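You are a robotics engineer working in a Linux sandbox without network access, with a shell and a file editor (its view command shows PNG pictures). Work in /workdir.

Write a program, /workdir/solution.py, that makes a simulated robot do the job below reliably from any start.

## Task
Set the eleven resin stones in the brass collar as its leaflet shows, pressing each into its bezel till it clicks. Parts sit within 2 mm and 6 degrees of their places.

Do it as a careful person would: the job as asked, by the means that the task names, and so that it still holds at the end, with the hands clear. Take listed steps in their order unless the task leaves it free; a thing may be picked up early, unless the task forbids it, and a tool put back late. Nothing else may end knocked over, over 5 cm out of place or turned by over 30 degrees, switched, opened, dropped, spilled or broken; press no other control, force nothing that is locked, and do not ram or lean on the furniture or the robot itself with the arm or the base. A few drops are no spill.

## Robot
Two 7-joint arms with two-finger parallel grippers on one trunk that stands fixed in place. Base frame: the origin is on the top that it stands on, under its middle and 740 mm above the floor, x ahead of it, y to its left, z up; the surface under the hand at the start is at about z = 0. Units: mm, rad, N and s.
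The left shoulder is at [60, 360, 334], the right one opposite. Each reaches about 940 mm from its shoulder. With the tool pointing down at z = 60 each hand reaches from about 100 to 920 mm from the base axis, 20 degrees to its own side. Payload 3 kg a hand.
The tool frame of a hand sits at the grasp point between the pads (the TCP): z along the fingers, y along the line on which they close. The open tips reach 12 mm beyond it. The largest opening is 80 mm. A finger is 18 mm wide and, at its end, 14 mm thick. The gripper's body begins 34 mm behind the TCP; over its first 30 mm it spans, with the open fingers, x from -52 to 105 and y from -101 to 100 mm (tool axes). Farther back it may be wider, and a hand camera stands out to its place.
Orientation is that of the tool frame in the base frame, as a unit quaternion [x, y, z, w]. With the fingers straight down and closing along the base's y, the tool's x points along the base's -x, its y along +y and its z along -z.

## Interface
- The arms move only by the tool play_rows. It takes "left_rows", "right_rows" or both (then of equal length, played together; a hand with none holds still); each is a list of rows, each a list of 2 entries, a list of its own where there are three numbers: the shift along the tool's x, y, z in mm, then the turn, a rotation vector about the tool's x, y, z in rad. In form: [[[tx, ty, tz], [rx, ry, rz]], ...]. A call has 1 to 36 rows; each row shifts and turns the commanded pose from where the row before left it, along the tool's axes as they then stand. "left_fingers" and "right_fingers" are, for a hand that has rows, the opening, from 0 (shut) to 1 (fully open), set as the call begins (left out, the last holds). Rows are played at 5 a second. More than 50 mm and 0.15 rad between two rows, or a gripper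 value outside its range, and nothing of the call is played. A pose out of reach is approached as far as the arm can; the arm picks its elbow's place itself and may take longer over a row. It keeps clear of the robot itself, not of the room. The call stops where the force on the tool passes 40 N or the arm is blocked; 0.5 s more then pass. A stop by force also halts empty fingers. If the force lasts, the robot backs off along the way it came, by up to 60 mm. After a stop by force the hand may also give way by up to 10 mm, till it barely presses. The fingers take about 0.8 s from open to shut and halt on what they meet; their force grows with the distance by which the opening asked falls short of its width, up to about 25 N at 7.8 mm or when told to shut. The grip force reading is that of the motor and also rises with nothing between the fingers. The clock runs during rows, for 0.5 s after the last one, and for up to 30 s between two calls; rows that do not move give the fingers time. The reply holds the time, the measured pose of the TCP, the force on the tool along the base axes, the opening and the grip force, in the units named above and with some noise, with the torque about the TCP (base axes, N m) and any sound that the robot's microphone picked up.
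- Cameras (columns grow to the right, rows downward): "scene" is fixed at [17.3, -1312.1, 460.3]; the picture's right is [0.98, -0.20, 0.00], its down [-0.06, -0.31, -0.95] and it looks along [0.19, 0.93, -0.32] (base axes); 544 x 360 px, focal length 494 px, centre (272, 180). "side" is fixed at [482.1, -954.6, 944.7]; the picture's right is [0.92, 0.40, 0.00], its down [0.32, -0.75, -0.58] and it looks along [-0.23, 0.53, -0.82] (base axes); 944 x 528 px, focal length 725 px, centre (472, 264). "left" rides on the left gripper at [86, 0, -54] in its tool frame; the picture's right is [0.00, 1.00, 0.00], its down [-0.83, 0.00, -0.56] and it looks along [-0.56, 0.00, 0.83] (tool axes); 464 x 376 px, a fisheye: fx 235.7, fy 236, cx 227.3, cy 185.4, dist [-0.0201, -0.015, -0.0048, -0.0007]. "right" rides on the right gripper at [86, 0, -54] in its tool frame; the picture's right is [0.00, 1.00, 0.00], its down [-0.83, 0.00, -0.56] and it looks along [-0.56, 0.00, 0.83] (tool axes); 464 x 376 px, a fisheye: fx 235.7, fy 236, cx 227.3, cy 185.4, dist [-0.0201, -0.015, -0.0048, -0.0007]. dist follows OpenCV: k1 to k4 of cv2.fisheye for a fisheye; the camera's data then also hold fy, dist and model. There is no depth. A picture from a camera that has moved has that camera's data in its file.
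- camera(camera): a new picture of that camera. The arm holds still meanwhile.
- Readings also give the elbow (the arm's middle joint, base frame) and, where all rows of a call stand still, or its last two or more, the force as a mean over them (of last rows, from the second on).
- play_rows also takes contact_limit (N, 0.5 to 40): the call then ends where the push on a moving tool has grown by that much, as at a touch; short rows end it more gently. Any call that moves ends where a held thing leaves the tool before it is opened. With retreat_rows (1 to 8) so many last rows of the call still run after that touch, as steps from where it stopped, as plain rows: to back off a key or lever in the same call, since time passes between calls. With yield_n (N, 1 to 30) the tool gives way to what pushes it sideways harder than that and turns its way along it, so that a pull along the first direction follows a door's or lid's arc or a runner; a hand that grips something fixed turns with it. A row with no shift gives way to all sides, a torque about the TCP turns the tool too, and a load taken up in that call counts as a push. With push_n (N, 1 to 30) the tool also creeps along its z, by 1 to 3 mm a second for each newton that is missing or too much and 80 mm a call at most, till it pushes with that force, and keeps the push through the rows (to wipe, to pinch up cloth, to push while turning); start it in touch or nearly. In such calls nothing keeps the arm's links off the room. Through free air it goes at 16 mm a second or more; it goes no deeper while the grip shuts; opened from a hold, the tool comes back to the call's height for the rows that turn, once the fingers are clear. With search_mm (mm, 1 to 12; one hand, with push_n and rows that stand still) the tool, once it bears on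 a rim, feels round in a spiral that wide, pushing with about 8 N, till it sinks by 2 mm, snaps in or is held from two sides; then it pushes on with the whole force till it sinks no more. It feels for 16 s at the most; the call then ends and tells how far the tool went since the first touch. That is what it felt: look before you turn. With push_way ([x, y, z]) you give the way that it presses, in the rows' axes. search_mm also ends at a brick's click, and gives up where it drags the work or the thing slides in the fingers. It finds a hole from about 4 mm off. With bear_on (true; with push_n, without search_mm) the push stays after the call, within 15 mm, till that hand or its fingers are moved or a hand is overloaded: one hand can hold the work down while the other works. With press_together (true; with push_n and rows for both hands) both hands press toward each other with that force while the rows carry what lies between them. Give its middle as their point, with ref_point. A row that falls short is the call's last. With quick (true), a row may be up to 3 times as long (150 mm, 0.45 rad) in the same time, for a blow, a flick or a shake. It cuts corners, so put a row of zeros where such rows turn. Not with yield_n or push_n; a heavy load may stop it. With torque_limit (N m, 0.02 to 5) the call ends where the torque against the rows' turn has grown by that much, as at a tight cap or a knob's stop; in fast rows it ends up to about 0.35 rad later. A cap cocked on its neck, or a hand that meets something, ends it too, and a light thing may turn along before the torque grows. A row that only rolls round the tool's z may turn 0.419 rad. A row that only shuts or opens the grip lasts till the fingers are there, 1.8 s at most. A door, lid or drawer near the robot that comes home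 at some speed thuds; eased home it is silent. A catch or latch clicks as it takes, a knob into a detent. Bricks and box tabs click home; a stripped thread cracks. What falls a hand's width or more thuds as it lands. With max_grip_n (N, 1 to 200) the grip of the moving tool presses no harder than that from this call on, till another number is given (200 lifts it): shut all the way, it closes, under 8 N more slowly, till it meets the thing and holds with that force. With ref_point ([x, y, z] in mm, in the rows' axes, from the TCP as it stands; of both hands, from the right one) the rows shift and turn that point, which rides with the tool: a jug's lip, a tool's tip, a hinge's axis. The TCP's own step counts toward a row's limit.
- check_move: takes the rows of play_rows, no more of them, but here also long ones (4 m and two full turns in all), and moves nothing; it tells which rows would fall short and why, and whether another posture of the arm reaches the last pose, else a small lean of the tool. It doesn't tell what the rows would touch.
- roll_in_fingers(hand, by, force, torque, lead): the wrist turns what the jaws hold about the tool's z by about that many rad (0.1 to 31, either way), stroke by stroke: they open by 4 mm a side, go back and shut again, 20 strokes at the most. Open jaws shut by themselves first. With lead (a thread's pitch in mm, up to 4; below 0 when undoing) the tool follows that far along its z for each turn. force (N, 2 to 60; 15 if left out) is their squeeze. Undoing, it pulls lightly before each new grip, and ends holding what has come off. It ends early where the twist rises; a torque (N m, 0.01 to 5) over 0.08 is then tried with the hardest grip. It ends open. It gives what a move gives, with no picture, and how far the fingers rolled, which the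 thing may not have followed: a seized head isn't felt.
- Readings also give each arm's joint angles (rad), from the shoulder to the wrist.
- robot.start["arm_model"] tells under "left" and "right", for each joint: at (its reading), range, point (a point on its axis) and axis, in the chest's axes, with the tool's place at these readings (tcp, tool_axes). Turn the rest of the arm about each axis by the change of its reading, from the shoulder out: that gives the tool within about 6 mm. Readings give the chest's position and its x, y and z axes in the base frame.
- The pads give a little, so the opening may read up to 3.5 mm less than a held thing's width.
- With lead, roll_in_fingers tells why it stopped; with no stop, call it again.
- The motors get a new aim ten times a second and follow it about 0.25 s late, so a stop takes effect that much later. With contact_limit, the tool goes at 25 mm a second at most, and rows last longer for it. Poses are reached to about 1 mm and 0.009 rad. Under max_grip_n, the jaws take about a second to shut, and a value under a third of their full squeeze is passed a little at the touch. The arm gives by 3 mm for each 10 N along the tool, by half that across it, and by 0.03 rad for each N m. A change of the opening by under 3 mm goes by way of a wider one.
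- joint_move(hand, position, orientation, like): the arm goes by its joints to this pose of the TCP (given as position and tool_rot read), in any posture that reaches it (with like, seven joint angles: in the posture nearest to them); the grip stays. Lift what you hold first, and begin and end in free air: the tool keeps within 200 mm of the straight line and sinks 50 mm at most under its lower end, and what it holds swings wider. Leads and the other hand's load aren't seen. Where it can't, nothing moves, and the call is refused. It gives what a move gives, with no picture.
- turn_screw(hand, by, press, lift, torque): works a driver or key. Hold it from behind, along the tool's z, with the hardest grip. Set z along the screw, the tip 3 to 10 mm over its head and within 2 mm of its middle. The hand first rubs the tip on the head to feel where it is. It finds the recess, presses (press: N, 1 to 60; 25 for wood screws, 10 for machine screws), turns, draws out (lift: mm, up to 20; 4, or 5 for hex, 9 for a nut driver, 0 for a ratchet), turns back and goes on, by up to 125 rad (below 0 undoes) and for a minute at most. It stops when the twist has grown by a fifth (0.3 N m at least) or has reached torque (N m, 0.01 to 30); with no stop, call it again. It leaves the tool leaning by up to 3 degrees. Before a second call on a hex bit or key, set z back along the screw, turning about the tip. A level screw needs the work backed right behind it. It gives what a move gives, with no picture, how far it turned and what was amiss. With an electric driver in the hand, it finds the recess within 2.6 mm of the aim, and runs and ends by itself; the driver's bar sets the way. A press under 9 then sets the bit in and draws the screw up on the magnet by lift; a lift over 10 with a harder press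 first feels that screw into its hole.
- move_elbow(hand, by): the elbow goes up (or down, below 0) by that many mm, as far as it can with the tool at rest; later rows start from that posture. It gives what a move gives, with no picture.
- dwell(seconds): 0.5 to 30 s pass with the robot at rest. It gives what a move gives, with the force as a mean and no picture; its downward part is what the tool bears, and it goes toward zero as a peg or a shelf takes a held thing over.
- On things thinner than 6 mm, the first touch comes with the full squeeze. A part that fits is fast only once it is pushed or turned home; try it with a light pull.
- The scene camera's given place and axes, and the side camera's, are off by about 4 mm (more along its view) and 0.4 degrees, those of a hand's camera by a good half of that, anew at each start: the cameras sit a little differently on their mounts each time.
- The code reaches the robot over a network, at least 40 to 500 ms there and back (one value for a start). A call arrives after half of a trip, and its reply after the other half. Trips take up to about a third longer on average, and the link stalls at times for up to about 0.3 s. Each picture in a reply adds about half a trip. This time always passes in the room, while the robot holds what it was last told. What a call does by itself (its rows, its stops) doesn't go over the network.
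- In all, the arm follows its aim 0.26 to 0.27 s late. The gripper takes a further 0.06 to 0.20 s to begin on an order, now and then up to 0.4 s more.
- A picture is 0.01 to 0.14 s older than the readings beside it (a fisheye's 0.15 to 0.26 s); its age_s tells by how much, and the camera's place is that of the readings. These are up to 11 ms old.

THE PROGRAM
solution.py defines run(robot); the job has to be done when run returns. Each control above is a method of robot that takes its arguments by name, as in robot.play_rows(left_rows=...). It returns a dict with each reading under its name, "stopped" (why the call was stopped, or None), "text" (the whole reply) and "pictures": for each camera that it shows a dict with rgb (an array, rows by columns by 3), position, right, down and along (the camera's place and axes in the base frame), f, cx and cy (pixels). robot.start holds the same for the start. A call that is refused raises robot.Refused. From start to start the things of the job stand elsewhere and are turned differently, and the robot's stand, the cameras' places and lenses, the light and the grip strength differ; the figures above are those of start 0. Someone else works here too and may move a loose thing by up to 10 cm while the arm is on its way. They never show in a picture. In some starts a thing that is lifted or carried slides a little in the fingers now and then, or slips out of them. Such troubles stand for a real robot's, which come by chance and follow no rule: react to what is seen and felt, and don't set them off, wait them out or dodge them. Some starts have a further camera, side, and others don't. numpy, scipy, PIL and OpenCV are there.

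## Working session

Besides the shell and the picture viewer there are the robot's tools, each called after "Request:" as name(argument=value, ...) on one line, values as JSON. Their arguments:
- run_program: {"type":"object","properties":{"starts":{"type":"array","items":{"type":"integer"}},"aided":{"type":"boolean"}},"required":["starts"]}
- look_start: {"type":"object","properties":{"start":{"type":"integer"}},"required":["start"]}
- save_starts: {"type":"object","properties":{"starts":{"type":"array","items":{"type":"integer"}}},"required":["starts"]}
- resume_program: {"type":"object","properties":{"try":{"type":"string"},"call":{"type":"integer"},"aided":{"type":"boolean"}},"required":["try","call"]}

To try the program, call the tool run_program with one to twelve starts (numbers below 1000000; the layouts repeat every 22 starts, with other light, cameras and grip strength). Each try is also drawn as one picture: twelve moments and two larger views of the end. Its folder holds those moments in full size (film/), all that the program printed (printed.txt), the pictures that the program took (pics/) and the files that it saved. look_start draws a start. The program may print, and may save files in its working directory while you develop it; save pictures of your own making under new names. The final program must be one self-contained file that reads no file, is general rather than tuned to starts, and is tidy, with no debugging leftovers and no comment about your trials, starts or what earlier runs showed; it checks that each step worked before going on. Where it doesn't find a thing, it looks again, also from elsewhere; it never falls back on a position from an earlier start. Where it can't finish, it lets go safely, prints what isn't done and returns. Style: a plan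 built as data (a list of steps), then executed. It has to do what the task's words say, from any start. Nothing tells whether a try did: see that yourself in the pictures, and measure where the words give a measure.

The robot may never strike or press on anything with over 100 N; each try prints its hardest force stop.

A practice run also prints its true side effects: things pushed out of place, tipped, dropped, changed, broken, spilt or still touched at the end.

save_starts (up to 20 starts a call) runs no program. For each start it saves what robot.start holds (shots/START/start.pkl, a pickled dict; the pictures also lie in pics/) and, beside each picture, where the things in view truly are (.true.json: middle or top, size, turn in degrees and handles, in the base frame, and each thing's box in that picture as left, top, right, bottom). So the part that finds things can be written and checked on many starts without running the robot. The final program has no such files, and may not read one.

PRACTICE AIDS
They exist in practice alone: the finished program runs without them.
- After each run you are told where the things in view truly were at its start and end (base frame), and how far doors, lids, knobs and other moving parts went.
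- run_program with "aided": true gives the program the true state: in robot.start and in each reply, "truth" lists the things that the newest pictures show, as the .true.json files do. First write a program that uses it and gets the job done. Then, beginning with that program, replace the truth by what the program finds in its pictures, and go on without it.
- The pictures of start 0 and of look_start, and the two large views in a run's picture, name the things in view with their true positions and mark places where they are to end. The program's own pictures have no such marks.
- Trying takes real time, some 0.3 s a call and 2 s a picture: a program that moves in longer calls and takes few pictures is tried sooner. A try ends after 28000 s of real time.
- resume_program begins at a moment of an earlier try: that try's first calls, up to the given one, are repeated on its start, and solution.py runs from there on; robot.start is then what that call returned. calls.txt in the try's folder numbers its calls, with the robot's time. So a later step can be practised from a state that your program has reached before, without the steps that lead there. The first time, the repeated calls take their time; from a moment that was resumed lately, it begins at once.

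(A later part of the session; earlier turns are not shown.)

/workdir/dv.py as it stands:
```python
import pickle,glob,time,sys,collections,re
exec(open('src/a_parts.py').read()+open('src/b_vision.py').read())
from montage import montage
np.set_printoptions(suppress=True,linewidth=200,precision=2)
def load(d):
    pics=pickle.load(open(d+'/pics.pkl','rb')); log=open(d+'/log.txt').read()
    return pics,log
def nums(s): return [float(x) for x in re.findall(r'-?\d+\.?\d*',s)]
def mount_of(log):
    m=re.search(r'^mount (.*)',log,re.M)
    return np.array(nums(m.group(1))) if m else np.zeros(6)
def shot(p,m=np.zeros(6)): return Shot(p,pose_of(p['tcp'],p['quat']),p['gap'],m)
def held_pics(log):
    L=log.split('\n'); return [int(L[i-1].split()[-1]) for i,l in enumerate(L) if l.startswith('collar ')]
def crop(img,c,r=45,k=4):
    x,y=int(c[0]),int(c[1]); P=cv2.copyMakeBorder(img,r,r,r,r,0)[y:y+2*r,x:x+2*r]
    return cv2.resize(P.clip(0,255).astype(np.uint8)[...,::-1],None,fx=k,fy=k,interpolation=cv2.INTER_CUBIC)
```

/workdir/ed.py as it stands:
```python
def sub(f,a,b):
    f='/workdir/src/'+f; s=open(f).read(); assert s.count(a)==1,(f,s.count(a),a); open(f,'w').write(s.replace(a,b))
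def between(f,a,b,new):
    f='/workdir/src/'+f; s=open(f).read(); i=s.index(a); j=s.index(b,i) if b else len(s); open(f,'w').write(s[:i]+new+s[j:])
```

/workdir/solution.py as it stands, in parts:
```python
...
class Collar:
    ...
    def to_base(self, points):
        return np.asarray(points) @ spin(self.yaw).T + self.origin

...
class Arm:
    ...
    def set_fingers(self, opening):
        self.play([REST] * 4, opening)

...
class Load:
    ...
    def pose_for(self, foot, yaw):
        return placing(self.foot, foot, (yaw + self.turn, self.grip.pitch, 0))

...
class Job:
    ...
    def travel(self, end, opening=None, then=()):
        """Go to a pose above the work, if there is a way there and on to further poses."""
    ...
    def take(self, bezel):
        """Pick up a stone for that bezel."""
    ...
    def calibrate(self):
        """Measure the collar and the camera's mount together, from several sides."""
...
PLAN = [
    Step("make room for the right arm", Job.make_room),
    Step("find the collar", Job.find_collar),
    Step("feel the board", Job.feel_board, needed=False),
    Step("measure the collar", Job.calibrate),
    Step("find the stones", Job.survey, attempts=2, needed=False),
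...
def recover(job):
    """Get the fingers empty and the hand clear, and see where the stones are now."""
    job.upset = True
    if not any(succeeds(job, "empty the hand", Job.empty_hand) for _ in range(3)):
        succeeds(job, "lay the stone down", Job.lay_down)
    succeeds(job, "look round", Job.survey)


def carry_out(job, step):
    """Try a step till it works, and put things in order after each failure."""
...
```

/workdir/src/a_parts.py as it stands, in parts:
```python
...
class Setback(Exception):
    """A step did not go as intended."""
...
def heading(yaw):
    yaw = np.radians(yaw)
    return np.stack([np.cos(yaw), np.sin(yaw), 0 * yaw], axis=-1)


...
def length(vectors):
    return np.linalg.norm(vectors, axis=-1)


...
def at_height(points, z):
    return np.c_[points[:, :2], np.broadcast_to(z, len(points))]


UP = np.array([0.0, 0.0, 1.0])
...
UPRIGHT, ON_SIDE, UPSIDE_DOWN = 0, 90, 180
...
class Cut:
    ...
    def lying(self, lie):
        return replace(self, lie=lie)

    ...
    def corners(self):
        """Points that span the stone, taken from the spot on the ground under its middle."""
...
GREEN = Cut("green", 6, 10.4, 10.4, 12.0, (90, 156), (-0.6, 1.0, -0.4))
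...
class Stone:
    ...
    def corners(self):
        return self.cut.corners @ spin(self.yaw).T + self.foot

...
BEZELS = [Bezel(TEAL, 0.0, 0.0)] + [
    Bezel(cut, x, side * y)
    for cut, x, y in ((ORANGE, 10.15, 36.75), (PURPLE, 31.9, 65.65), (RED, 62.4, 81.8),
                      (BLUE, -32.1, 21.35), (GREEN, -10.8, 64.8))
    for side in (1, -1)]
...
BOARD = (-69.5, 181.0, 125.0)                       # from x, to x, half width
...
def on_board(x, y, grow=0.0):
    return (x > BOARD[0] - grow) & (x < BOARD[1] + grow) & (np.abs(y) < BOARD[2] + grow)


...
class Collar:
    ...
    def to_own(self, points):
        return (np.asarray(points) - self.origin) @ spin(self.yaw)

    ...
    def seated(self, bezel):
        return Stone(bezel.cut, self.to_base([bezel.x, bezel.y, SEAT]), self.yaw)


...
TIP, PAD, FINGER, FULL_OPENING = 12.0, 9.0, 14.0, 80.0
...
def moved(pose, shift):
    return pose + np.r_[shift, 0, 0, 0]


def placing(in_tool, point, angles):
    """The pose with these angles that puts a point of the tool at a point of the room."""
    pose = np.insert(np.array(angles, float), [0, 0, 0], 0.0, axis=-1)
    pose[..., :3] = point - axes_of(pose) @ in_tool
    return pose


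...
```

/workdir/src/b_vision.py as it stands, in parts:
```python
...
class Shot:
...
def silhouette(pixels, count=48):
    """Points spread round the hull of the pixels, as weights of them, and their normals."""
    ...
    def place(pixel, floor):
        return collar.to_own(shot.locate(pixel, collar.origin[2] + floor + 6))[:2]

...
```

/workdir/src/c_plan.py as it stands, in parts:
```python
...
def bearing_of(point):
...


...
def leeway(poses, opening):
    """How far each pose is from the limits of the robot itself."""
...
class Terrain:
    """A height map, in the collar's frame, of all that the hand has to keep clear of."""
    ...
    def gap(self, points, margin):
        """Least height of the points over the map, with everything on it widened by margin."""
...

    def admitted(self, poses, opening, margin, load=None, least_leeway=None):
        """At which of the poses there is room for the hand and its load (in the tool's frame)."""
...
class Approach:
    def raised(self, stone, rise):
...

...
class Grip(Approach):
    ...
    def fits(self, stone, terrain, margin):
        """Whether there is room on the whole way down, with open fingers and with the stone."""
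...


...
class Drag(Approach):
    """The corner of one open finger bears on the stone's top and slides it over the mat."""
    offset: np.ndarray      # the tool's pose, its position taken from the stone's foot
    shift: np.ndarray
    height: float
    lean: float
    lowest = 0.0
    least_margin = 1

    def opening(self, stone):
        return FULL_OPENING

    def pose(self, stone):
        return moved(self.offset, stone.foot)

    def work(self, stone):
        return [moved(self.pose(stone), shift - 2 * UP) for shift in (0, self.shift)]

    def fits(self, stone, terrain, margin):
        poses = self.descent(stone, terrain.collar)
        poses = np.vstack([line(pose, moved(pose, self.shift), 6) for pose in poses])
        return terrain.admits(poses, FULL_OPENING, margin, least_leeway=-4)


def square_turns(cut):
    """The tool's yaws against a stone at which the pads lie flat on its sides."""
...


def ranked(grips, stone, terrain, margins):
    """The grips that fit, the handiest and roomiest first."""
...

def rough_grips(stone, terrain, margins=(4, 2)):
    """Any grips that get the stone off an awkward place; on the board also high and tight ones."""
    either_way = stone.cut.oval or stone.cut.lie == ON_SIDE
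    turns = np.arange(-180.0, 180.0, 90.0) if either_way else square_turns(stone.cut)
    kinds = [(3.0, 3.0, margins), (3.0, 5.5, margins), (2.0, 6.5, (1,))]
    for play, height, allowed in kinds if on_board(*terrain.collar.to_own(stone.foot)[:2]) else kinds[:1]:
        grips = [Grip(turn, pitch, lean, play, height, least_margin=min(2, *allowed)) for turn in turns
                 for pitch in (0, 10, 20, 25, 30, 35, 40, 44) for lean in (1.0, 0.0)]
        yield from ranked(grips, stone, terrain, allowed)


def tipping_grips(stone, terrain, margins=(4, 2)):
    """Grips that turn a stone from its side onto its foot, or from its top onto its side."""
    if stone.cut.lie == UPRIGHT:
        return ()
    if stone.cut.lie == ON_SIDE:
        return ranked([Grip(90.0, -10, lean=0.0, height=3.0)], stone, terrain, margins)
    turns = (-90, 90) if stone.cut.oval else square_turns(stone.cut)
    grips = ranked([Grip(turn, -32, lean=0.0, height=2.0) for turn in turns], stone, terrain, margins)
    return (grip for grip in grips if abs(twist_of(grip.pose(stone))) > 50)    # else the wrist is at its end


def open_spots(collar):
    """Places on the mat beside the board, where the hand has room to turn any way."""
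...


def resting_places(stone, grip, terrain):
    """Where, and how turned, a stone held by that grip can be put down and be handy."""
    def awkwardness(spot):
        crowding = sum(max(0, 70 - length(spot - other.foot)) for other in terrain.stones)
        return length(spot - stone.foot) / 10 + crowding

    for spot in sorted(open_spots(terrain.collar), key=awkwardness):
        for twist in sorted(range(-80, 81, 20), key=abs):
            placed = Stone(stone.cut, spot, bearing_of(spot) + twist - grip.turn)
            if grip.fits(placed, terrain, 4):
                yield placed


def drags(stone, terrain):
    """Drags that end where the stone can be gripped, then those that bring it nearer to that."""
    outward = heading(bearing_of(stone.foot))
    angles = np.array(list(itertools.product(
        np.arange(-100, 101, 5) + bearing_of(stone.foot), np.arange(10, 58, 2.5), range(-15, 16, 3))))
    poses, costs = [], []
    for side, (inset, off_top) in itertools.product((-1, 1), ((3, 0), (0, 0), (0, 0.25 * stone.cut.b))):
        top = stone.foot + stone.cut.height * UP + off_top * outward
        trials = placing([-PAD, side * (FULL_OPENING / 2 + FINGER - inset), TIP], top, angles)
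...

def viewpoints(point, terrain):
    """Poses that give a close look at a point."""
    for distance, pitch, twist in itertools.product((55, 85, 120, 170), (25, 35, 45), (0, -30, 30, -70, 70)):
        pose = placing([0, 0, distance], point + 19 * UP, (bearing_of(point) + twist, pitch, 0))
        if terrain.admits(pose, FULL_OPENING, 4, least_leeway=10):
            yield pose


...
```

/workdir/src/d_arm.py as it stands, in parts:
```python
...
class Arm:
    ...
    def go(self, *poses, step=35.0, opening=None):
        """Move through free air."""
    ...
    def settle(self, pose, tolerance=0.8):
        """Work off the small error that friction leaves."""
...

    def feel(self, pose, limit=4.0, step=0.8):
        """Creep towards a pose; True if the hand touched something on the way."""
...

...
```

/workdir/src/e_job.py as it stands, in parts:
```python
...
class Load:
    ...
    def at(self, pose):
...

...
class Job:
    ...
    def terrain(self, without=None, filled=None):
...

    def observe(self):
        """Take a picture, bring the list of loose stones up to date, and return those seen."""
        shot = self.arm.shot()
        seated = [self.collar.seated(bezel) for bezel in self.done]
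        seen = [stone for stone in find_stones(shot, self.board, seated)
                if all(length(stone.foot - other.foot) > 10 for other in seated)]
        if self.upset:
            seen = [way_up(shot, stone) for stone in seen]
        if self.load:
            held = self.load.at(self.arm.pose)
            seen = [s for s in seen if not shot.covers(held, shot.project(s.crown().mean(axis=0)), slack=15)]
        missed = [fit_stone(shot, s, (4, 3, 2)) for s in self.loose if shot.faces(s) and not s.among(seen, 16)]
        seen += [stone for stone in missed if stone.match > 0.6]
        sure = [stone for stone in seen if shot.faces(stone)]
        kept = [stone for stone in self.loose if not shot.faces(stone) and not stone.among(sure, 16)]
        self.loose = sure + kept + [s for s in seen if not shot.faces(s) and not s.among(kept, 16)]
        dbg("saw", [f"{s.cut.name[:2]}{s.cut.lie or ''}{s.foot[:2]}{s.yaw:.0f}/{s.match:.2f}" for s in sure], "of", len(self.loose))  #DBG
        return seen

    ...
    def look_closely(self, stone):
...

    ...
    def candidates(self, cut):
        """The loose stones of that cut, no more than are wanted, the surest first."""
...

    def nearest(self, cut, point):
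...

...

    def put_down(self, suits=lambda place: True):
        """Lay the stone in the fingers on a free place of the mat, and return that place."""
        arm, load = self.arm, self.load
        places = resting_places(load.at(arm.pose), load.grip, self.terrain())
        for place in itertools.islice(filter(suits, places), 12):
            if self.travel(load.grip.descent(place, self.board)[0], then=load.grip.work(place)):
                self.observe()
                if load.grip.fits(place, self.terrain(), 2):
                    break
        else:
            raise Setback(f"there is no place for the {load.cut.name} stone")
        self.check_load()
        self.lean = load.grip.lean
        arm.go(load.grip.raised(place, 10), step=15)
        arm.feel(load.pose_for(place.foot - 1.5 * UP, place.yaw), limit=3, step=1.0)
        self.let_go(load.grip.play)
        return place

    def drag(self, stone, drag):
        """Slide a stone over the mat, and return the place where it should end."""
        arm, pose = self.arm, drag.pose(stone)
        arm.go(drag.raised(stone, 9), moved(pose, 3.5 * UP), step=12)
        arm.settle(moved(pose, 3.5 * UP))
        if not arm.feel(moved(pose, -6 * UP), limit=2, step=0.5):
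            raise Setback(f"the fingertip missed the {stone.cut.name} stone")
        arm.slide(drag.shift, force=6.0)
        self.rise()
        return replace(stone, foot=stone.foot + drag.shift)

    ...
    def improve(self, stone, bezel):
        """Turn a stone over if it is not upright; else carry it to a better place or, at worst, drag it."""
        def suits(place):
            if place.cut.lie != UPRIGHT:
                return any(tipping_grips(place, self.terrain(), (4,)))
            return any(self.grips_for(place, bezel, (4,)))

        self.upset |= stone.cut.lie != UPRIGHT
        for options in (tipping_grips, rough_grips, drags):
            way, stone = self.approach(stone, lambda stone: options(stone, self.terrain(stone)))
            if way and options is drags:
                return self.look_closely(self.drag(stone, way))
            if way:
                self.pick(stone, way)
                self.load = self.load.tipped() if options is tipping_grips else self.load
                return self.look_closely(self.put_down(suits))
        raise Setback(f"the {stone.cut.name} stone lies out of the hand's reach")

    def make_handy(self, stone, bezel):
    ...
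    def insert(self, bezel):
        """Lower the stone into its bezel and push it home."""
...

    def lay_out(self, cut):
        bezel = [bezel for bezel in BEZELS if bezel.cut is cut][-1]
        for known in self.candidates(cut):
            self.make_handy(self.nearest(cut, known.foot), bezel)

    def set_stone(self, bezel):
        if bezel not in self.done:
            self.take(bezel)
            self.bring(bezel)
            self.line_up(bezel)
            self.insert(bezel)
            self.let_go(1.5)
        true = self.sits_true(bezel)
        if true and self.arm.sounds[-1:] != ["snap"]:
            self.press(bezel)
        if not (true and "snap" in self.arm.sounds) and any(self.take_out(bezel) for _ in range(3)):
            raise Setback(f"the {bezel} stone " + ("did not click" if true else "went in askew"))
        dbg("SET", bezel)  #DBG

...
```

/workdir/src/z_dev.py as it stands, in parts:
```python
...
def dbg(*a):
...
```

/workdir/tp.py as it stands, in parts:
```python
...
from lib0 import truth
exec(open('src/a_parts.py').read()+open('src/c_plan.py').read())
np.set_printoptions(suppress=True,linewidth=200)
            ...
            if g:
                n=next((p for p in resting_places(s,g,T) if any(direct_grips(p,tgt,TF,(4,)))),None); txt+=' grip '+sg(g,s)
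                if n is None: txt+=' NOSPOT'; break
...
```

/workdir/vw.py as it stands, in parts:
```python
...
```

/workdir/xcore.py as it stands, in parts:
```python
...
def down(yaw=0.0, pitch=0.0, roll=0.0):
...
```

```bash
cd /workdir && python vw.py 031_start55 111 && cp v/a.png v/b.png && python vw.py 031_start57 148 && python -c "
import cv2,numpy as np
a=cv2.imread('v/b.png')[:,:696];b=cv2.imread('v/a.png')[:,:696];cv2.imwrite('v/a.png',np.hstack([a,b]))"; grep -n -A12 "held thing left" runs/031_start54/log.txt | cut -c1-200 | head -20; for s in 53 54; do grep -B3 "held thing left" runs/031_start$s/log.txt | grep "^  #" | cut -c1-120; done
```

```text
111 [('green', [309.0, -409.0, 34.0], -62.0, 41)]
148 [('green', [275.0, -391.0, 29.0], 155.0, 178)]
834:  #702 rows=6 t1139 [ 406.6 -167.5   66.4  -45.7   34.9   -0.1] F[ 0.3 -0.2 -0.1] g0.2 q3 0.3 stopped in row 6 (right hand): the held thing left the tool; the commanded pose is now the measured on
835:SETBACK stopped in row 6 (right hand): the held thing left the tool; the commanded pose is now the measured one
836-  #703 rows=4 fingers=0.05 t1141 [ 406.6 -167.5   66.4  -45.6   35.    -0.1] F[ 0.1 -0.  -0.1] g4.0 q3 0.3 
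837-  #705 rows=15 t1145 [ 366.7 -559.5  207.6   -0.2   25.1   -0. ] F[ 0.1 -0.6 -0.1] g4.0 q3 -0.1 
838-  #706 rows=1 t1146 [ 366.8 -559.4  207.6   -0.2   25.1   -0. ] F[-0.2  0.1  0.3] g4.0 q3 -0.1 
839-  #707 picture 106
840-saw ['re[ 311.  -548.6]-0/1.00', 'bl[ 300.5 -611.2]-0/1.00'] of 6
841-  #709 rows=8 t1149 [ 356.6 -388.3  203.6    0.4   25.1   -0. ] F[-0.   0.9 -0.1] g4.0 q3 0.1 
842-  #710 rows=1 t1150 [ 356.6 -388.4  203.6    0.4   25.    -0. ] F[0.  0.  0.2] g4.0 q3 0.1 
843-  #711 picture 107
844-saw ['re[ 310.9 -548.5]-2/1.00', 'bl[ 344.4 -222.9]7/1.00', 'bl[ 300.4 -610.4]-31/1.00', 'gr[ 422.3 -207.1]24/0.98'] of 6
845-  #713 rows=8 t1153 [ 371.  -217.8  208.    -0.1   25.2   -0. ] F[ 0.1  0.5 -0.2] g4.0 q3 0.3 
846-  #714 rows=1 t1154 [ 371.  -217.9  208.1   -0.1   25.2   -0. ] F[ 0.3 -0.7  0.2] g4.0 q3 0.3 
847-  #715 picture 108
--
998:  #834 rows=12 t1319 [ 271.1 -365.9   65.9    0.4   25.1    0.1] F[ 0.2 -0.3  0. ] g0.1 q3 0.1 stopped in row 12 (right hand): the held thing left the tool; the commanded pose is now the measured 
999:SETBACK stopped in row 12 (right hand): the held thing left the tool; the commanded pose is now the measured one
1000-  #835 rows=4 fingers=0.05 t1321 [ 271.1 -365.8   65.9    0.4   25.1    0.1] F[-0.   0.   0.1] g4.0 q3 0.1 
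1001-  #837 rows=18 t1326 [ 367.3 -559.   206.5   -0.    25.     0.2] F[-0.1 -0.6  0.4] g4.0 q3 -0.2 
1002-  #838 rows=1 t1326 [ 367.3 -559.   206.6   -0.    25.     0.2] F[ 0.2 -0.1  0.4] g4.0 q3 -0.2 
  #73 rows=2 t126 [ 164.4 -255.3   19.1   91.9   44.    -0.1] F[ 0.5 -1.1  0.1] g24.1 q3 0.4 
  #74 rows=4 fingers=0.0 t128 [ 164.8 -255.5   19.    91.9   44.    -0.1] F[ 0.1 -0.   0. ] g16.8 q3 0.4 
  #75 rows=7 t130 [ 162.9 -210.8   67.    91.8   43.9   -0.1] F[-0.4  0.3  1.7] g16.8 q3 0.6 
  #77 rows=11 t133 [ 308.7 -179.1   66.5   40.6   44.    -0.1] F[ 0.1 -0.4 -0.2] g0.0 q3 0.3 stopped in row 10 (right ha
  #194 rows=9 contact_limit=5 t340 [ 219.3 -202.6   20.3   75.5   25.    -0.2] F[ 0.2 -0.7 -0.7] g25.5 q3 0.3 
  #195 rows=4 fingers=0.0 t342 [ 219.2 -202.6   20.2   75.5   25.    -0.2] F[-0.2  0.   0. ] g16.7 q3 0.3 
  #196 rows=6 t344 [ 225.1 -181.9   65.6   75.5   25.    -0.2] F[0.9 0.6 0. ] g16.7 q3 0.5 
  #198 rows=14 t348 [ 311.5 -353.4   66.6    0.1   25.1    0.4] F[ 0.3 -0.6  0.2] g0.1 q3 0.0 stopped in row 14 (right h
  #540 seconds=3 t891 [ 333.6 -456.1   49.6   -2.9   25.1    0. ] F[-0.1  0.  -0.1] g13.9 q3 -0.2 
  #541 rows=3 t893 [ 342.  -456.5   66.4   -2.9   25.1    0. ] F[-0.6  0.3  0.3] g13.9 q3 -0.2 
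  #543 rows=7 t895 [ 400.3 -564.6   64.6  -30.8   25.2    0. ] F[-0.  -0.2  0. ] g0.0 q3 -0.3 
  #544 rows=1 t896 [ 400.3 -564.5   64.6  -30.8   25.1    0.1] F[-0.4  0.1 -0.3] g0.0 q3 -0.3 stopped in row 1 (right ha
  #698 rows=2 t1132 [ 314.6 -165.4   19.2  -23.5   35.2   -0.1] F[ 0.1 -0.5 -0.6] g18.5 q3 0.4 
  #699 rows=4 fingers=0.0 t1134 [ 314.6 -165.5   19.1  -23.5   35.2   -0.1] F[-0.   0.2  0.1] g11.6 q3 0.4 
  #700 rows=6 t1136 [ 345.6 -179.    66.6  -23.5   35.2   -0.1] F[0.6 0.3 0.2] g11.6 q3 0.3 
  #702 rows=6 t1139 [ 406.6 -167.5   66.4  -45.7   34.9   -0.1] F[ 0.3 -0.2 -0.1] g0.2 q3 0.3 stopped in row 6 (right ha
  #830 rows=9 contact_limit=5 t1311 [ 283.4 -224.8   20.7   31.2   24.7   -0. ] F[-0.9  0.3 -0.4] g28.9 q3 0.3 
  #831 rows=4 fingers=0.0 t1313 [ 283.4 -224.8   20.7   31.2   24.7   -0. ] F[-0.2  0.   0.1] g19.3 q3 0.3 
  #832 rows=6 t1315 [ 300.6 -214.7   66.    31.2   24.7   -0. ] F[-0.2  0.5 -0.5] g19.3 q3 0.3 
  #834 rows=12 t1319 [ 271.1 -365.9   65.9    0.4   25.1    0.1] F[ 0.2 -0.3  0. ] g0.1 q3 0.1 stopped in row 12 (right 
  #931 rows=2 t1454 [ 421.5 -206.5   20.4   -6.    24.8    0.5] F[ 0.5 -0.2  1.2] g29.0 q3 0.2 
  #932 rows=4 fingers=0.0 t1456 [ 421.4 -206.5   20.4   -6.    24.8    0.5] F[ 0.1  0.3 -0.1] g19.8 q3 0.2 
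  #933 rows=6 t1458 [ 441.7 -209.5   65.    -6.    24.8    0.5] F[-0.1  0.   0.1] g19.8 q3 0.2 
  #935 rows=14 t1461 [ 301.7 -313.6   66.6  -29.    25.3   -0.1] F[-0.1  0.  -0.5] g0.0 q3 0.1 stopped in row 13 (right 
```

View /workdir/v/a.png

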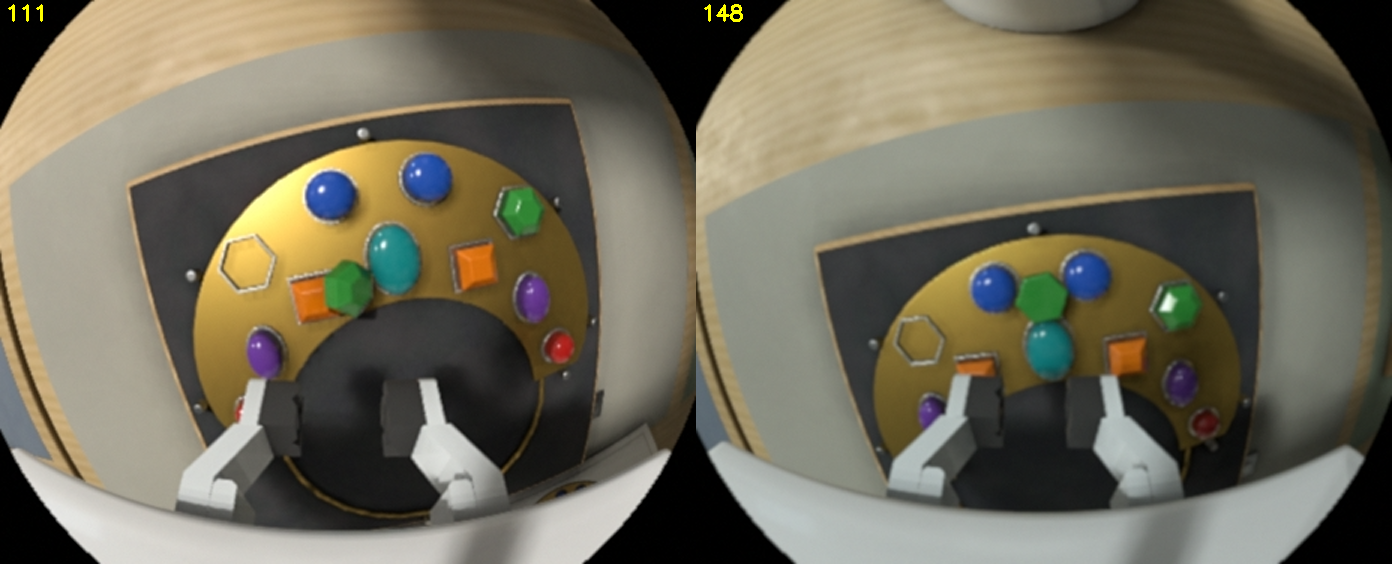

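```bash
cd /workdir && cat > /tmp/e3.py <<'EOF'
import sys; sys.path.insert(0,'/workdir')
from ed import *
sub('c_plan.py','''def resting_places(stone, grip, terrain):
    """Where, and how turned, a stone held by that grip can be put down and be handy."""
''','''def resting_places(cut, grip, near, terrain):
    """Where near that point, and how turned, a stone held by that grip can be put down."""
''')
sub('c_plan.py','''        return length(spot - stone.foot) / 10 + crowding''','''        return length(spot - near) / 10 + crowding''')
sub('c_plan.py','''placed = Stone(stone.cut, spot,''','''placed = Stone(cut, spot,''')
between('c_plan.py','def drags','def viewpoints','''def fingertip_poses(stone, terrain):
    """Poses that put the corner of one open finger on the stone's top, the best first."""
    outward = heading(bearing_of(stone.foot))
    angles = np.array(list(itertools.product(
        np.arange(-100, 101, 5) + bearing_of(stone.foot), np.arange(10, 58, 2.5), range(-15, 16, 3))))
    poses, costs = [], []
    for side, (inset, off_top) in itertools.product((-1, 1), ((3, 0), (0, 0), (0, 0.25 * stone.cut.b))):
        top = stone.foot + stone.cut.height * UP + off_top * outward
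        trials = placing([-PAD, side * (FULL_OPENING / 2 + FINGER - inset), TIP], top, angles)
        trials = trials[terrain.admitted(trials, FULL_OPENING, 2, least_leeway=-3)]
        tilts = np.abs(trials[:, 5]) / 8 + np.abs(trials[:, 4] - 30) / 20
        poses.extend(trials)
        costs.extend(off_top - inset + tilts - np.minimum(leeway(trials, FULL_OPENING), 8))
    return np.array(poses)[np.argsort(costs)][::1 + len(poses) // 250]


def slides(stone, poses, terrain):
    """The shifts that are free for the stone, each with those of the poses that can follow it."""
    def snags(shift, margin):
        return (terrain.gap((stone.corners() + shift)[:, None], margin) < -1.5).sum()

    hemmed_in = on_board(*terrain.collar.to_own(stone.foot)[:2])
    bearable = snags(0, 0) + 4 * hemmed_in
    for way in heading(np.arange(0, 360, 15)):
        able = poses
        for distance in range(4, 161, 4):
            shift = distance * way
            if snags(shift, 0 if hemmed_in or distance <= 8 else 4) > bearable:
                break
            if distance % 8 == 0 and len(able):
                able = able[terrain.admitted(moved(able, shift), FULL_OPENING, 2, least_leeway=-3)]
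            if distance % 16 == 0 and len(able):
                yield shift, able


def drags(stone, terrain):
    """Drags that end where the stone can be gripped, then those that bring it nearer to that."""
    def ways(shift, poses):
        options = (Drag(moved(pose, -stone.foot), shift, stone.cut.height, lean)
                   for pose in poses[:12] for lean in (1.0, 0.0))
        return itertools.islice((drag for drag in options if drag.fits(stone, terrain, 2)), 3)

    def remoteness(slide):
        return length(open_spots(terrain.collar) - stone.foot - slide[0]).min()

    free = list(slides(stone, fingertip_poses(stone, terrain), terrain))
    for shift, poses in sorted(free, key=lambda slide: length(slide[0])):
        if any(rough_grips(replace(stone, foot=stone.foot + shift), terrain, tight=False)):
            yield from ways(shift, poses)
    for slide in sorted(free, key=remoteness):
        yield from ways(*slide)


''')
between('c_plan.py','def rough_grips','def tipping_grips','''def rough_grips(stone, terrain, tight=True):
    """Any grips that get the stone off an awkward place; on the board they may be high ones."""
    either_way = stone.cut.oval or stone.cut.lie == ON_SIDE
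    turns = np.arange(-180.0, 180.0, 90.0) if either_way else square_turns(stone.cut)
    kinds = [(3.0, 3.0, (4, 2) if tight else (4,))]         # play, height, margins
    if tight and on_board(*terrain.collar.to_own(stone.foot)[:2]):
        kinds += [(3.0, 5.5, (4, 2)), (2.0, 6.5, (1,))]
    for play, height, margins in kinds:
        grips = [Grip(turn, pitch, lean, play, height, least_margin=min(2, *margins)) for turn in turns
                 for pitch in (0, 10, 20, 25, 30, 35, 40, 44) for lean in (1.0, 0.0)]
        yield from ranked(grips, stone, terrain, margins)


''')
sub('e_job.py','''    def put_down(self, suits=lambda place: True):
        """Lay the stone in the fingers on a free place of the mat, and return that place."""
        arm, load = self.arm, self.load
        places = resting_places(load.at(arm.pose), load.grip, self.terrain())
''','''    def put_down(self, near, suits=lambda place: True):
        """Lay the stone in the fingers on a free place of the mat, and return that place."""
        arm, load = self.arm, self.load
        places = resting_places(load.cut, load.grip, near, self.terrain())
''')
sub('e_job.py','''        """Slide a stone over the mat, and return the place where it should end."""
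        arm, pose = self.arm, drag.pose(stone)
        arm.go(drag.raised(stone, 9), moved(pose, 3.5 * UP), step=12)
        arm.settle(moved(pose, 3.5 * UP))
        if not arm.feel(moved(pose, -6 * UP), limit=2, step=0.5):
            raise Setback(f"the fingertip missed the {stone.cut.name} stone")
''','''        """Slide a stone under a fingertip, and return the place where it should end."""
        arm, pose = self.arm, drag.pose(stone)
        arm.go(drag.raised(stone, 12), step=12)
        if not arm.feel(moved(pose, 3.5 * UP), limit=3, step=1.2):
            arm.settle(moved(pose, 3.5 * UP))
            if not arm.feel(moved(pose, -6 * UP), limit=2, step=0.5):
                raise Setback(f"the fingertip missed the {stone.cut.name} stone")
''')
sub('e_job.py','''                return self.look_closely(self.put_down(suits))
''','''                near = stone.foot if self.done else self.collar.seated(bezel).foot
                return self.look_closely(self.put_down(near, suits))
''')
sub('e_job.py','''        if self.load:
            self.put_down()
''','''        if self.load:
            self.put_down(self.arm.pose[:3])
''')
between('e_job.py','    def lay_out','    def set_stone','''    def lay_out(self, cut):
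        """Make the stones of that cut handy, each on its own side, so that none crosses set ones."""
        def side(stone):
            return self.board.to_own(stone.foot)[1]

        bezels = [bezel for bezel in BEZELS if bezel.cut is cut]
        for bezel, known in zip(bezels, sorted(self.candidates(cut), key=side, reverse=True)):
            stone = self.make_handy(self.nearest(cut, known.foot), bezel)
            if side(stone) * np.sign(bezel.y) < -BOARD[2] / 2:
                self.improve(stone, bezel)

''')
sub('c_plan.py','''bears on the stone's top and slides it over the mat."""''','''bears on the stone's top and slides it along."""''')
EOF
python /tmp/e3.py && ./build.sh
sed -i 's/resting_places(s,g,T)/resting_places(s.cut,g,tgt.foot,T)/' tp.py
cat > tp3.py <<'EOF'
import sys,time,collections
exec(open('src/a_parts.py').read()+open('src/c_plan.py').read())
np.set_printoptions(suppress=True,linewidth=200,precision=1)
c=Collar(np.array([301.5,-390.,1.3]),0); T=Terrain(c,[c.seated(b) for b in BEZELS[:10]])
for s in (Stone(GREEN,np.array([309.5,-410.5,26.7]),24),Stone(GREEN.lying(180),np.array([275.5,-390.8,26.5]),4)):
    t=time.time(); print(next(rough_grips(s,T),None)); P=fingertip_poses(s,T); print(len(P),time.time()-t); F=list(slides(s,P,T)); print(len(F),time.time()-t)
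    for d in itertools.islice(drags(s,T),6): print(d.offset,d.shift,d.lean,time.time()-t)
EOF
export OMP_NUM_THREADS=1; python tp3.py
```

```text
1667 solution.py
None
250 15.495067119598389
239 27.57530975341797
[-24.3 -44.9  26.9 -26.4  30.    0. ] [32.  0.  0.] 1.0 47.93185329437256
[-24.3 -44.9  26.9 -26.4  30.    0. ] [32.  0.  0.] 0.0 47.9380087852478
[-15.5 -48.6  27.  -16.4  32.5   0. ] [32.  0.  0.] 1.0 47.9440438747406
[-24.3 -44.9  26.9 -26.4  30.    0. ] [30.9  8.3  0. ] 1.0 47.969642639160156
[-24.3 -44.9  26.9 -26.4  30.    0. ] [30.9  8.3  0. ] 0.0 47.974379777908325
[-15.5 -48.6  27.  -16.4  32.5   0. ] [30.9  8.3  0. ] 1.0 47.97903752326965
None
250 6.1392576694488525
77 9.414401054382324
[ 18.7  48.3  24.2 -23.1  30.   -3. ] [-41.6  24.    0. ] 1.0 18.389697551727295
[ 18.7  48.3  24.2 -23.1  30.   -3. ] [-41.6  24.    0. ] 0.0 18.395055055618286
[ 36.6  34.3  29.6 -48.1  32.5   3. ] [-41.6  24.    0. ] 1.0 18.400468826293945
[ 18.7  48.3  24.2 -23.1  30.   -3. ] [-46.4  12.4   0. ] 1.0 18.43288564682007
[ 18.7  48.3  24.2 -23.1  30.   -3. ] [-46.4  12.4   0. ] 0.0 18.43849229812622
[ 36.6  34.3  29.6 -48.1  32.5   3. ] [-46.4  12.4   0. ] 1.0 18.443952798843384
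```

```bash
cd /workdir && cat > /tmp/e4.py <<'EOF'
import sys; sys.path.insert(0,'/workdir')
from ed import *
between('c_plan.py','def slides','def viewpoints','''def slides(stone, poses, terrain):
    """The shifts that are free for the stone, those of the poses that can follow, and the cost."""
    def snags(shift, margin):
        return (terrain.gap((outline + shift)[:, None], margin) < 0).sum()

    outline = at_height(silhouette(stone.corners()[:, :2], 36)[0] @ stone.corners(), stone.foot[2] + 2)
    hemmed_in = on_board(*terrain.collar.to_own(stone.foot)[:2])
    for way in heading(np.arange(0, 360, 15)):
        able, worst = poses, 0
        for distance in range(4, 161, 4):
            shift = distance * way
            worst = max(worst, snags(shift, 0 if hemmed_in or distance <= 8 else 4))
            if not len(able) or worst > snags(0, 0) + 4 * hemmed_in:
                break
            if distance % 8 == 0:
                able = able[terrain.admitted(moved(able, shift), FULL_OPENING, 2, least_leeway=-3)]
            if distance % 16 == 0 and len(able):
                yield shift, able, distance + 15 * worst


def drags(stone, terrain):
    """Drags that end where the stone can be gripped, then those that bring it nearer to that."""
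    def ways(shift, poses):
        options = (Drag(moved(pose, -stone.foot), shift, stone.cut.height, lean)
                   for pose in poses[:12] for lean in (1.0, 0.0))
        return itertools.islice((drag for drag in options if drag.fits(stone, terrain, 2)), 3)

    def remoteness(slide):
        return length(open_spots(terrain.collar) - stone.foot - slide[0]).min()

    free = sorted(slides(stone, fingertip_poses(stone, terrain), terrain), key=lambda slide: slide[2])
    for shift, poses, _ in free:
        if any(rough_grips(replace(stone, foot=stone.foot + shift), terrain, tight=False)):
            yield from ways(shift, poses)
    for shift, poses, _ in sorted(free, key=remoteness):
        yield from ways(shift, poses)


''')
EOF
python /tmp/e4.py && ./build.sh; sed -i "s#open('src/c_plan.py').read())#open('src/b_vision.py').read()+open('src/c_plan.py').read())#" tp.py tp2.py tp3.py; export OMP_NUM_THREADS=1; python tp3.py & (timeout 500 python tp.py 0 1 2 3 4 5 6 7 8 9 10 11 12 13 14 15 16 17 18 19 20 21); wait; for s in 55 57; do grep -n -A6 "DROPPED right green" runs/031_start$s/log.txt | cut -c1-150; done
```

```text
1668 solution.py
0 19s or(194,-284) drag a-52p30 lw9 [15  4] | gr(361,-250) drag a-60p35 lw48 [14  8] grip a46p0
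1 19s pu(286,-254) drag a-2p30 lw69 [14  8] | bl(208,-350) drag a-36p35 lw14 [ 0 64]
None
250 7.332987308502197
202 15.253578901290894
[-24.3 -44.9  26.9 -26.4  30.    0. ] [-41.6 -24.    0. ] 1.0 30.9819655418396
[-24.3 -44.9  26.9 -26.4  30.    0. ] [-41.6 -24.    0. ] 0.0 30.989087104797363
[-15.5 -48.6  27.  -16.4  32.5   0. ] [-41.6 -24.    0. ] 1.0 30.995643854141235
[-24.3 -44.9  26.9 -26.4  30.    0. ] [-22.6 -22.6   0. ] 1.0 31.10409641265869
[-24.3 -44.9  26.9 -26.4  30.    0. ] [-22.6 -22.6   0. ] 0.0 31.109950304031372
[-15.5 -48.6  27.  -16.4  32.5   0. ] [-22.6 -22.6   0. ] 1.0 31.11590886116028
None
250 5.780742883682251
15 6.152202606201172
[ 18.7  48.3  24.2 -23.1  30.   -3. ] [-46.4  12.4   0. ] 1.0 12.1842041015625
[ 18.7  48.3  24.2 -23.1  30.   -3. ] [-46.4  12.4   0. ] 0.0 12.189316987991333
[ 36.6  34.3  29.6 -48.1  32.5   3. ] [-46.4  12.4   0. ] 1.0 12.194814920425415
[ 51.   -1.6  27.  -93.1  32.5   0. ] [-48.   0.   0.] 1.0 12.214814901351929
[ 18.7  48.3  24.2 -23.1  30.   -3. ] [-48.   0.   0.] 1.0 12.225663661956787
[ 18.7  48.3  24.2 -23.1  30.   -3. ] [-48.   0.   0.] 0.0 12.231178283691406
2 9s or(138,-252) drag a-46p38 lw13 [15  4] grip a38p44
3 18s te(411,-441) grip a63p10 | or(170,-250) grip a15p40 | pu(202,-79) grip a-37p25 | re(167,-350) drag a21p58r3 lw1 [48  0] | bl(195,-294) drag a48p32 lw11 [ 8 14]
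4 5s te(414,-412) grip a-35p10 | pu(110,-81) grip a-65p35 | re(162,-257) grip a7p44 | re(252,-50) grip a34p40 | gr(394,75) grip a45p10
5 14s or(218,-504) drag a98p30 lw10 [-15   4] | pu(161,-197) grip a-7p30 | bl(156,-248) grip a3p44
6 12s pu(334,-541) grip a-20p0 | bl(180,-349) drag a-47p40 lw9 [17 62]
7 21s te(415,-643) grip a86p10 | or(135,-258) drag a-42p40 lw12 [31  8] grip a5p40 | re(254,-524) drag a35p30 lw73 [-14  -8]
8 43s or(148,-276) drag a-43p42 lw9 [23 23] grip a-30p40 | pu(364,-245) drag a-46p32 lw62 [15  4] grip a46p10 | re(214,-462) drag a63p30 lw35 [-4 15] | bl(185,-333) drag a-50p40 lw10 [ 0 48] grip a42p44
9 23s or(180,-284) drag a-37p35 lw9 [31  8] | pu(168,-203) grip a11p30 | bl(216,-326) drag a-4p42 lw11 [-102  102] grip a3p44
10 14s pu(349,-528) drag a-95p30 lw13 [ -8 -14] | pu(154,-223) grip a-16p35
11 4s 
12 40s or(177,-351) drag a-47p40 lw6 [25 93] | or(216,-497) drag a74p30 lw34 [-8 14] | re(470,-174) drag a79p30 lw29 [-8 14] grip a-26p0
13 16s re(148,-433) drag a43p42 lw10 [  0 -32] grip a-15p44
14 25s re(221,-485) drag a-1p30 lw22 [-11  11] | re(429,-132) drag a79p30 lw29 [-16   0]
15 20s or(141,-225) grip a-14p40 | bl(167,-337) drag a-51p45 lw-1 [24 42] grip a45p44 | gr(395,-252) drag a33p30 lw75 [ 0 16]
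16 24s or(283,-253) drag a-99p30 lw9 [14  8] | pu(256,-100) drag a-90p30 lw18 [  0 -32] grip a70p0
17 37s or(261,-245) drag a41p30 lw16 [15  4] | pu(264,-527) drag a-95p30 lw13 [ -8 -14] | pu(205,-134) grip a10p10 | bl(218,-279) drag a-47p28 lw19 [-4 15]
18 10s or(195,-320) drag a41p40 lw26 [ 28 -16] | pu(140,-24) grip a-67p35 | re(180,-277) grip a43p40 | gr(368,-43) grip a23p0 | gr(284,84) grip a27p10
19 37s pu(161,44) drag a41p30 lw36 [ -4 -15] grip a-58p25 | re(107,-257) drag a-54p58r-3 lw5 [23 23] grip a1p44 | bl(182,-284) drag a-49p35 lw14 [16  0] | gr(436,0) grip a-65p20
20 10s or(171,-270) drag a-37p35 lw10 [ 0 32] | pu(428,-377) grip a36p10 | pu(200,63) grip a56p0
21 3s gr(439,-200) grip a-4p20
765:DROPPED right green [ 290.  -453.2   65.1   29.3   24.8    0.3]
766-SETBACK dropped
767-  #618 rows=4 fingers=0.05 t856 [ 290.  -453.2   65.1   29.3   24.8    0.3] F[ 0.1  0.1 -0.2] g3.8 q3 -0.3 
768-  #620 rows=14 t860 [ 367.5 -559.3  206.9    0.    25.2   -0.1] F[0.  0.1 0.1] g3.8 q3 -0.4 
769-  #621 rows=1 t860 [ 367.5 -559.3  206.9    0.1   25.2   -0.1] F[ 0.4 -0.  -0.1] g3.8 q3 -0.4 
770-  #622 picture 88
771-saw ['gr90[ 309.9 -415. ]-1/0.94'] of 1
1057:DROPPED right green [ 289.1 -455.    66.5   29.4   25.2    0. ]
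1058-SETBACK dropped
1059-  #870 rows=4 fingers=0.05 t1450 [ 289.1 -455.    66.5   29.4   25.2    0. ] F[0.1 0.1 0. ] g4.1 q3 -1.5 
1060-  #871 by=200 t1451 [ 289.1 -455.    66.5   29.4   25.2    0. ] F[-0.4 -0.3  0.7] g4.1 q3 -1.5 right hand out of reach, approached as far as the 
1061-  #873 rows=14 t1456 [ 368.9 -558.6  206.2    0.    25.2   -0.2] F[ 0.1 -0.3  0.2] g4.1 q3 -1.3 
1062-  #874 rows=1 t1457 [ 369.  -558.6  206.2    0.    25.2   -0.2] F[-0.  -0.1  0.1] g4.1 q3 -1.3 
1063-  #875 picture 129
```

```bash
cd /workdir && for s in 55 57; do grep -E "^(calibrated|mount)" runs/031_start$s/log.txt; grep -n "out of the hand's reach" -A1 runs/031_start$s/log.txt | head -2 | cut -c1-150; done; sed -n 771,790p runs/031_start55/log.txt | cut -c1-170; sed -n '630,634p' runs/031_start55/calls.txt | cut -c1-150
cat > exp3.py <<'EOF'


def run(robot):
    job = Job(robot)
    job.board = job.collar = Collar(np.array([301.5, -390.0, 1.3]), 0.0)
    job.done, job.upset = list(BEZELS[:10]), True
    job.calibrate()
    for step in [PLAN[4]] + [s for s in PLAN if s.name == "set the right green stone"]:
        print(step.name, carry_out(job, replace(step, attempts=4)))
EOF
cat src/[a-e]_*.py exp3.py src/z_dev.py > solution.py; python -c "import solution"
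```

```text
calibrated [ 302.  -390.     1.4] 0.01 289.40
mount 0.08 -1.56 1.16 -0.44 -0.11 -0.01
786:SETBACK the green stone lies out of the hand's reach
787-  #635 rows=4 fingers=0.1 t896 [ 330.7 -417.6   94.4  -11.9   25.6    0.1] F[-0.  -0.2 -0.1] g7.9 q3 -0.2 
calibrated [ 302.3 -390.2    1.2] -0.03 292.80
mount 0.61 -2.11 -5.40 -0.30 0.01 -0.06
1080:SETBACK the green stone lies out of the hand's reach
1081-  #889 rows=4 fingers=0.1 t1493 [ 299.3 -395.8   95.3   -8.6   24.9   -0.3] F[-0.  -0.1 -0.2] g8.4 q3 -0.8 
saw ['gr90[ 309.9 -415. ]-1/0.94'] of 1
  #624 rows=8 t864 [ 356.5 -389.8  205.6    0.    24.6   -0.2] F[ 0.   0.6 -0. ] g3.8 q3 -0.2 
  #625 rows=1 t865 [ 356.3 -389.9  205.5    0.    24.6   -0.2] F[-0.2 -0.2  0.1] g3.8 q3 -0.2 
  #626 picture 89
saw ['gr[ 309.5 -410.9]24/0.77'] of 1
  #628 rows=8 t868 [ 368.1 -219.7  206.3    0.1   25.1    0. ] F[-0.1  0.4  0.1] g3.8 q3 0.1 
  #629 rows=1 t868 [ 368.1 -219.8  206.4    0.1   25.     0. ] F[-0.4  0.1 -0.2] g3.8 q3 0.1 
  #630 picture 90
saw ['gr[ 309.4 -413. ]22/0.77'] of 1
===== set the right green stone 1
  #632 rows=10 t872 [ 330.7 -417.7   94.5  -11.9   25.5    0.1] F[ 0.1 -0.3 -0.3] g3.8 q3 -0.2 
  #633 rows=1 t873 [ 330.7 -417.6   94.4  -11.9   25.5    0.1] F[ 0.2  0.2 -0.3] g3.8 q3 -0.2 
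  #634 picture 91
saw ['gr[ 309.4 -410.6]29/0.56'] of 1
look green [ 309.4 -410.6   26.7] minus truth [ 0.4 -1.6 -1.3] 0.79 0.56 lie 0 tilt 41
SETBACK the green stone lies out of the hand's reach
  #635 rows=4 fingers=0.1 t896 [ 330.7 -417.6   94.4  -11.9   25.6    0.1] F[-0.  -0.2 -0.1] g7.9 q3 -0.2 
  #637 rows=9 t898 [ 366.4 -558.8  208.9   -0.4   24.6   -0.1] F[-0.  -0.7  0.4] g7.9 q3 -0.3 
  #638 rows=1 t899 [ 366.4 -558.7  208.8   -0.4   24.6   -0.2] F[-0.1  0.  -0.3] g7.9 q3 -0.3 
  #639 picture 92
630 868.6 s camera
631 869.4 s check_move
632 872.0 s play_rows
633 872.8 s play_rows
634 872.9 s camera
```

Request:
resume_program(try="runs/031_start55", call=630, aided=true)

```text
start 55: the program ran to its end; ended at 949 s after 57 calls; force stops 0; side effects: none; picture: runs/032_start55/film.png
truly, at the start (base frame, mm): oval teal stone middle [336.0, -634.0, 6.0], turned -40.0 degrees; square orange stone middle [298.0, -160.0, 6.0], turned -37.0 degrees; square orange stone middle [308.0, -546.0, 6.0], turned -94.0 degrees; oval purple stone middle [265.0, -569.0, 6.0], turned -66.0 degrees; oval purple stone middle [288.0, -218.0, 6.0], turned -125.0 degrees; round red stone middle [209.0, -528.0, 6.0], turned -96.0 degrees; round red stone middle [411.0, -148.0, 6.0], turned -105.0 degrees; round blue stone middle [340.0, -209.0, 6.0], turned -65.0 degrees; round blue stone middle [136.0, -546.0, 6.0], turned -81.0 degrees; six-sided green stone middle [413.0, -192.0, 6.0], turned -71.0 degrees; six-sided green stone middle [160.0, -215.0, 6.0], turned -52.0 degrees; brass collar middle [358.0, -390.0, 23.0], turned -90.0 degrees; collar leaflet middle [592.0, -382.0, 133.0], turned -89.0 degrees; loom leaflet middle [614.0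, 205.0, 133.0], turned -90.0 degrees; blue thread spool middle [475.0, 90.0, 18.0], turned -90.0 degrees; clasp tin middle [290.0, -785.0, 9.0], turned -90.0 degrees
truly, at the end (base frame, mm): oval teal stone middle [300.0, -392.0, 30.0], turned -88.0 degrees; square orange stone middle [310.0, -334.0, 31.0], turned 9.0 degrees; square orange stone middle [311.0, -428.0, 31.0], turned -179.0 degrees; oval purple stone middle [333.0, -457.0, 30.0], turned -90.0 degrees; oval purple stone middle [331.0, -325.0, 30.0], turned -90.0 degrees; round red stone middle [364.0, -472.0, 31.0], turned -104.0 degrees; round red stone middle [361.0, -309.0, 30.0], turned -78.0 degrees; round blue stone middle [268.0, -371.0, 30.0], turned -90.0 degrees; round blue stone middle [133.0, -546.0, 6.0], turned -81.0 degrees; six-sided green stone middle [291.0, -457.0, 29.0], turned -28.0 degrees; six-sided green stone middle [278.0, -322.0, 32.0], turned -148.0 degrees; brass collar middle [357.0, -390.0, 23.0], turned -89.0 degrees; collar leaflet middle [592.0, -382.0, 133.0], turned -89.0 degrees; loom leaflet middle [614.0, 205.0, 133.0], turned -90.0 degrees; clasp tin middle [290.0, -785.0, 9.0], turned -90.0 degrees; teal bead vial middle [230.0, -785.0, 23.0], turned -90.0 degrees
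find the stones True
set the right green stone True
```

Request:
resume_program(try="runs/031_start57", call=875, aided=true)

```text
start 57: the program ran to its end; ended at 1482 s after 68 calls; force stops 3, the hardest at 45 N; side effects: none; picture: runs/033_start57/film.png
truly, at the start (base frame, mm): oval teal stone middle [309.0, -614.0, 6.0], turned -46.0 degrees; square orange stone middle [286.0, -188.0, 6.0], turned -80.0 degrees; square orange stone middle [177.0, -517.0, 6.0], turned -124.0 degrees; oval purple stone middle [403.0, -579.0, 6.0], turned -73.0 degrees; oval purple stone middle [293.0, -115.0, 6.0], turned -149.0 degrees; round red stone middle [148.0, -433.0, 6.0], turned -95.0 degrees; round red stone middle [243.0, -165.0, 6.0], turned -69.0 degrees; round blue stone middle [322.0, -235.0, 6.0], turned -123.0 degrees; round blue stone middle [251.0, -623.0, 6.0], turned -103.0 degrees; six-sided green stone middle [374.0, -225.0, 6.0], turned -88.0 degrees; six-sided green stone middle [172.0, -227.0, 6.0], turned -19.0 degrees; blue thread spool middle [475.0, 90.0, 18.0], turned -90.0 degrees; comb bar middle [365.0, -50.0, 10.0], turned -90.0 degrees; warp roller middle [373.0, 10.0, 12.0], turned -90.0 degrees; collar leaflet middle [600.0, -352.0, 133.0], turned -93.0 degrees; loom leaflet middle [614.0, 205.0, 133.0], turned -90.0 degrees
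truly, at the end (base frame, mm): oval teal stone middle [302.0, -492.0, 28.0], turned 20.0 degrees; square orange stone middle [311.0, -354.0, 31.0], turned -90.0 degrees; square orange stone middle [316.0, -425.0, 32.0], turned -179.0 degrees; oval purple stone middle [424.0, -569.0, 6.0], turned -73.0 degrees; oval purple stone middle [354.0, -242.0, 6.0], turned 8.0 degrees; round red stone middle [285.0, -556.0, 6.0], turned -124.0 degrees; round red stone middle [243.0, -165.0, 6.0], turned -69.0 degrees; round blue stone middle [320.0, -233.0, 6.0], turned -122.0 degrees; round blue stone middle [251.0, -623.0, 6.0], turned -103.0 degrees; six-sided green stone middle [374.0, -224.0, 6.0], turned -89.0 degrees; six-sided green stone middle [291.0, -456.0, 29.0], turned -149.0 degrees; brass collar middle [358.0, -391.0, 23.0], turned -90.0 degrees; clasp tin middle [290.0, -785.0, 9.0], turned -90.0 degrees; teal bead vial middle [230.0, -785.0, 23.0], turned -90.0 degrees; orange bead vial middle [170.0, -785.0, 23.0], turned -90.0 degrees; purple bead vial middle [290.0, -845.0, 23.0], turned -90.0 degrees
find the stones True
set the right green stone True
```

```bash
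cd /workdir && cat > exp3.py <<'EOF'


def run(robot):
    job = Job(robot)
    rng = np.random.default_rng(int(1000 * robot.start["left_position"][0]))
    for step in PLAN:
        if step.name.startswith(("make sure", "check")) or "purple" in step.name or "red" in step.name:
            continue
        if step.name.startswith("set") and "green" in step.name:
            for x, y in ((-27, 0), (8, -23), (-18, 36)) if "left" in step.name else ((-26, 1), (4, 21), (-14, -20)):
                try:
                    job.take(step.arguments[0])
                    pose = job.load.pose_for(job.board.to_base([x, y, 44]), -job.load.turn)
                    job.travel(moved(pose, 6 * UP)); job.arm.go(moved(pose, -6 * UP), step=5)
                    job.arm.set_fingers(job.arm.gap + 8); job.arm.go(moved(pose, 10 * UP)); job.arm.set_fingers(0)
                    dbg("DROPPED", x, y)
                except Setback as e:
                    print("exp", e); dbg("SETBACK", e)
                recover(job)
        if not carry_out(job, replace(step, attempts=min(step.attempts, 3))):
            print("FAILED", step.name)
EOF
cat src/[a-e]_*.py exp3.py src/z_dev.py > solution.py; python -c "import solution"
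```

```text
(no output)
```

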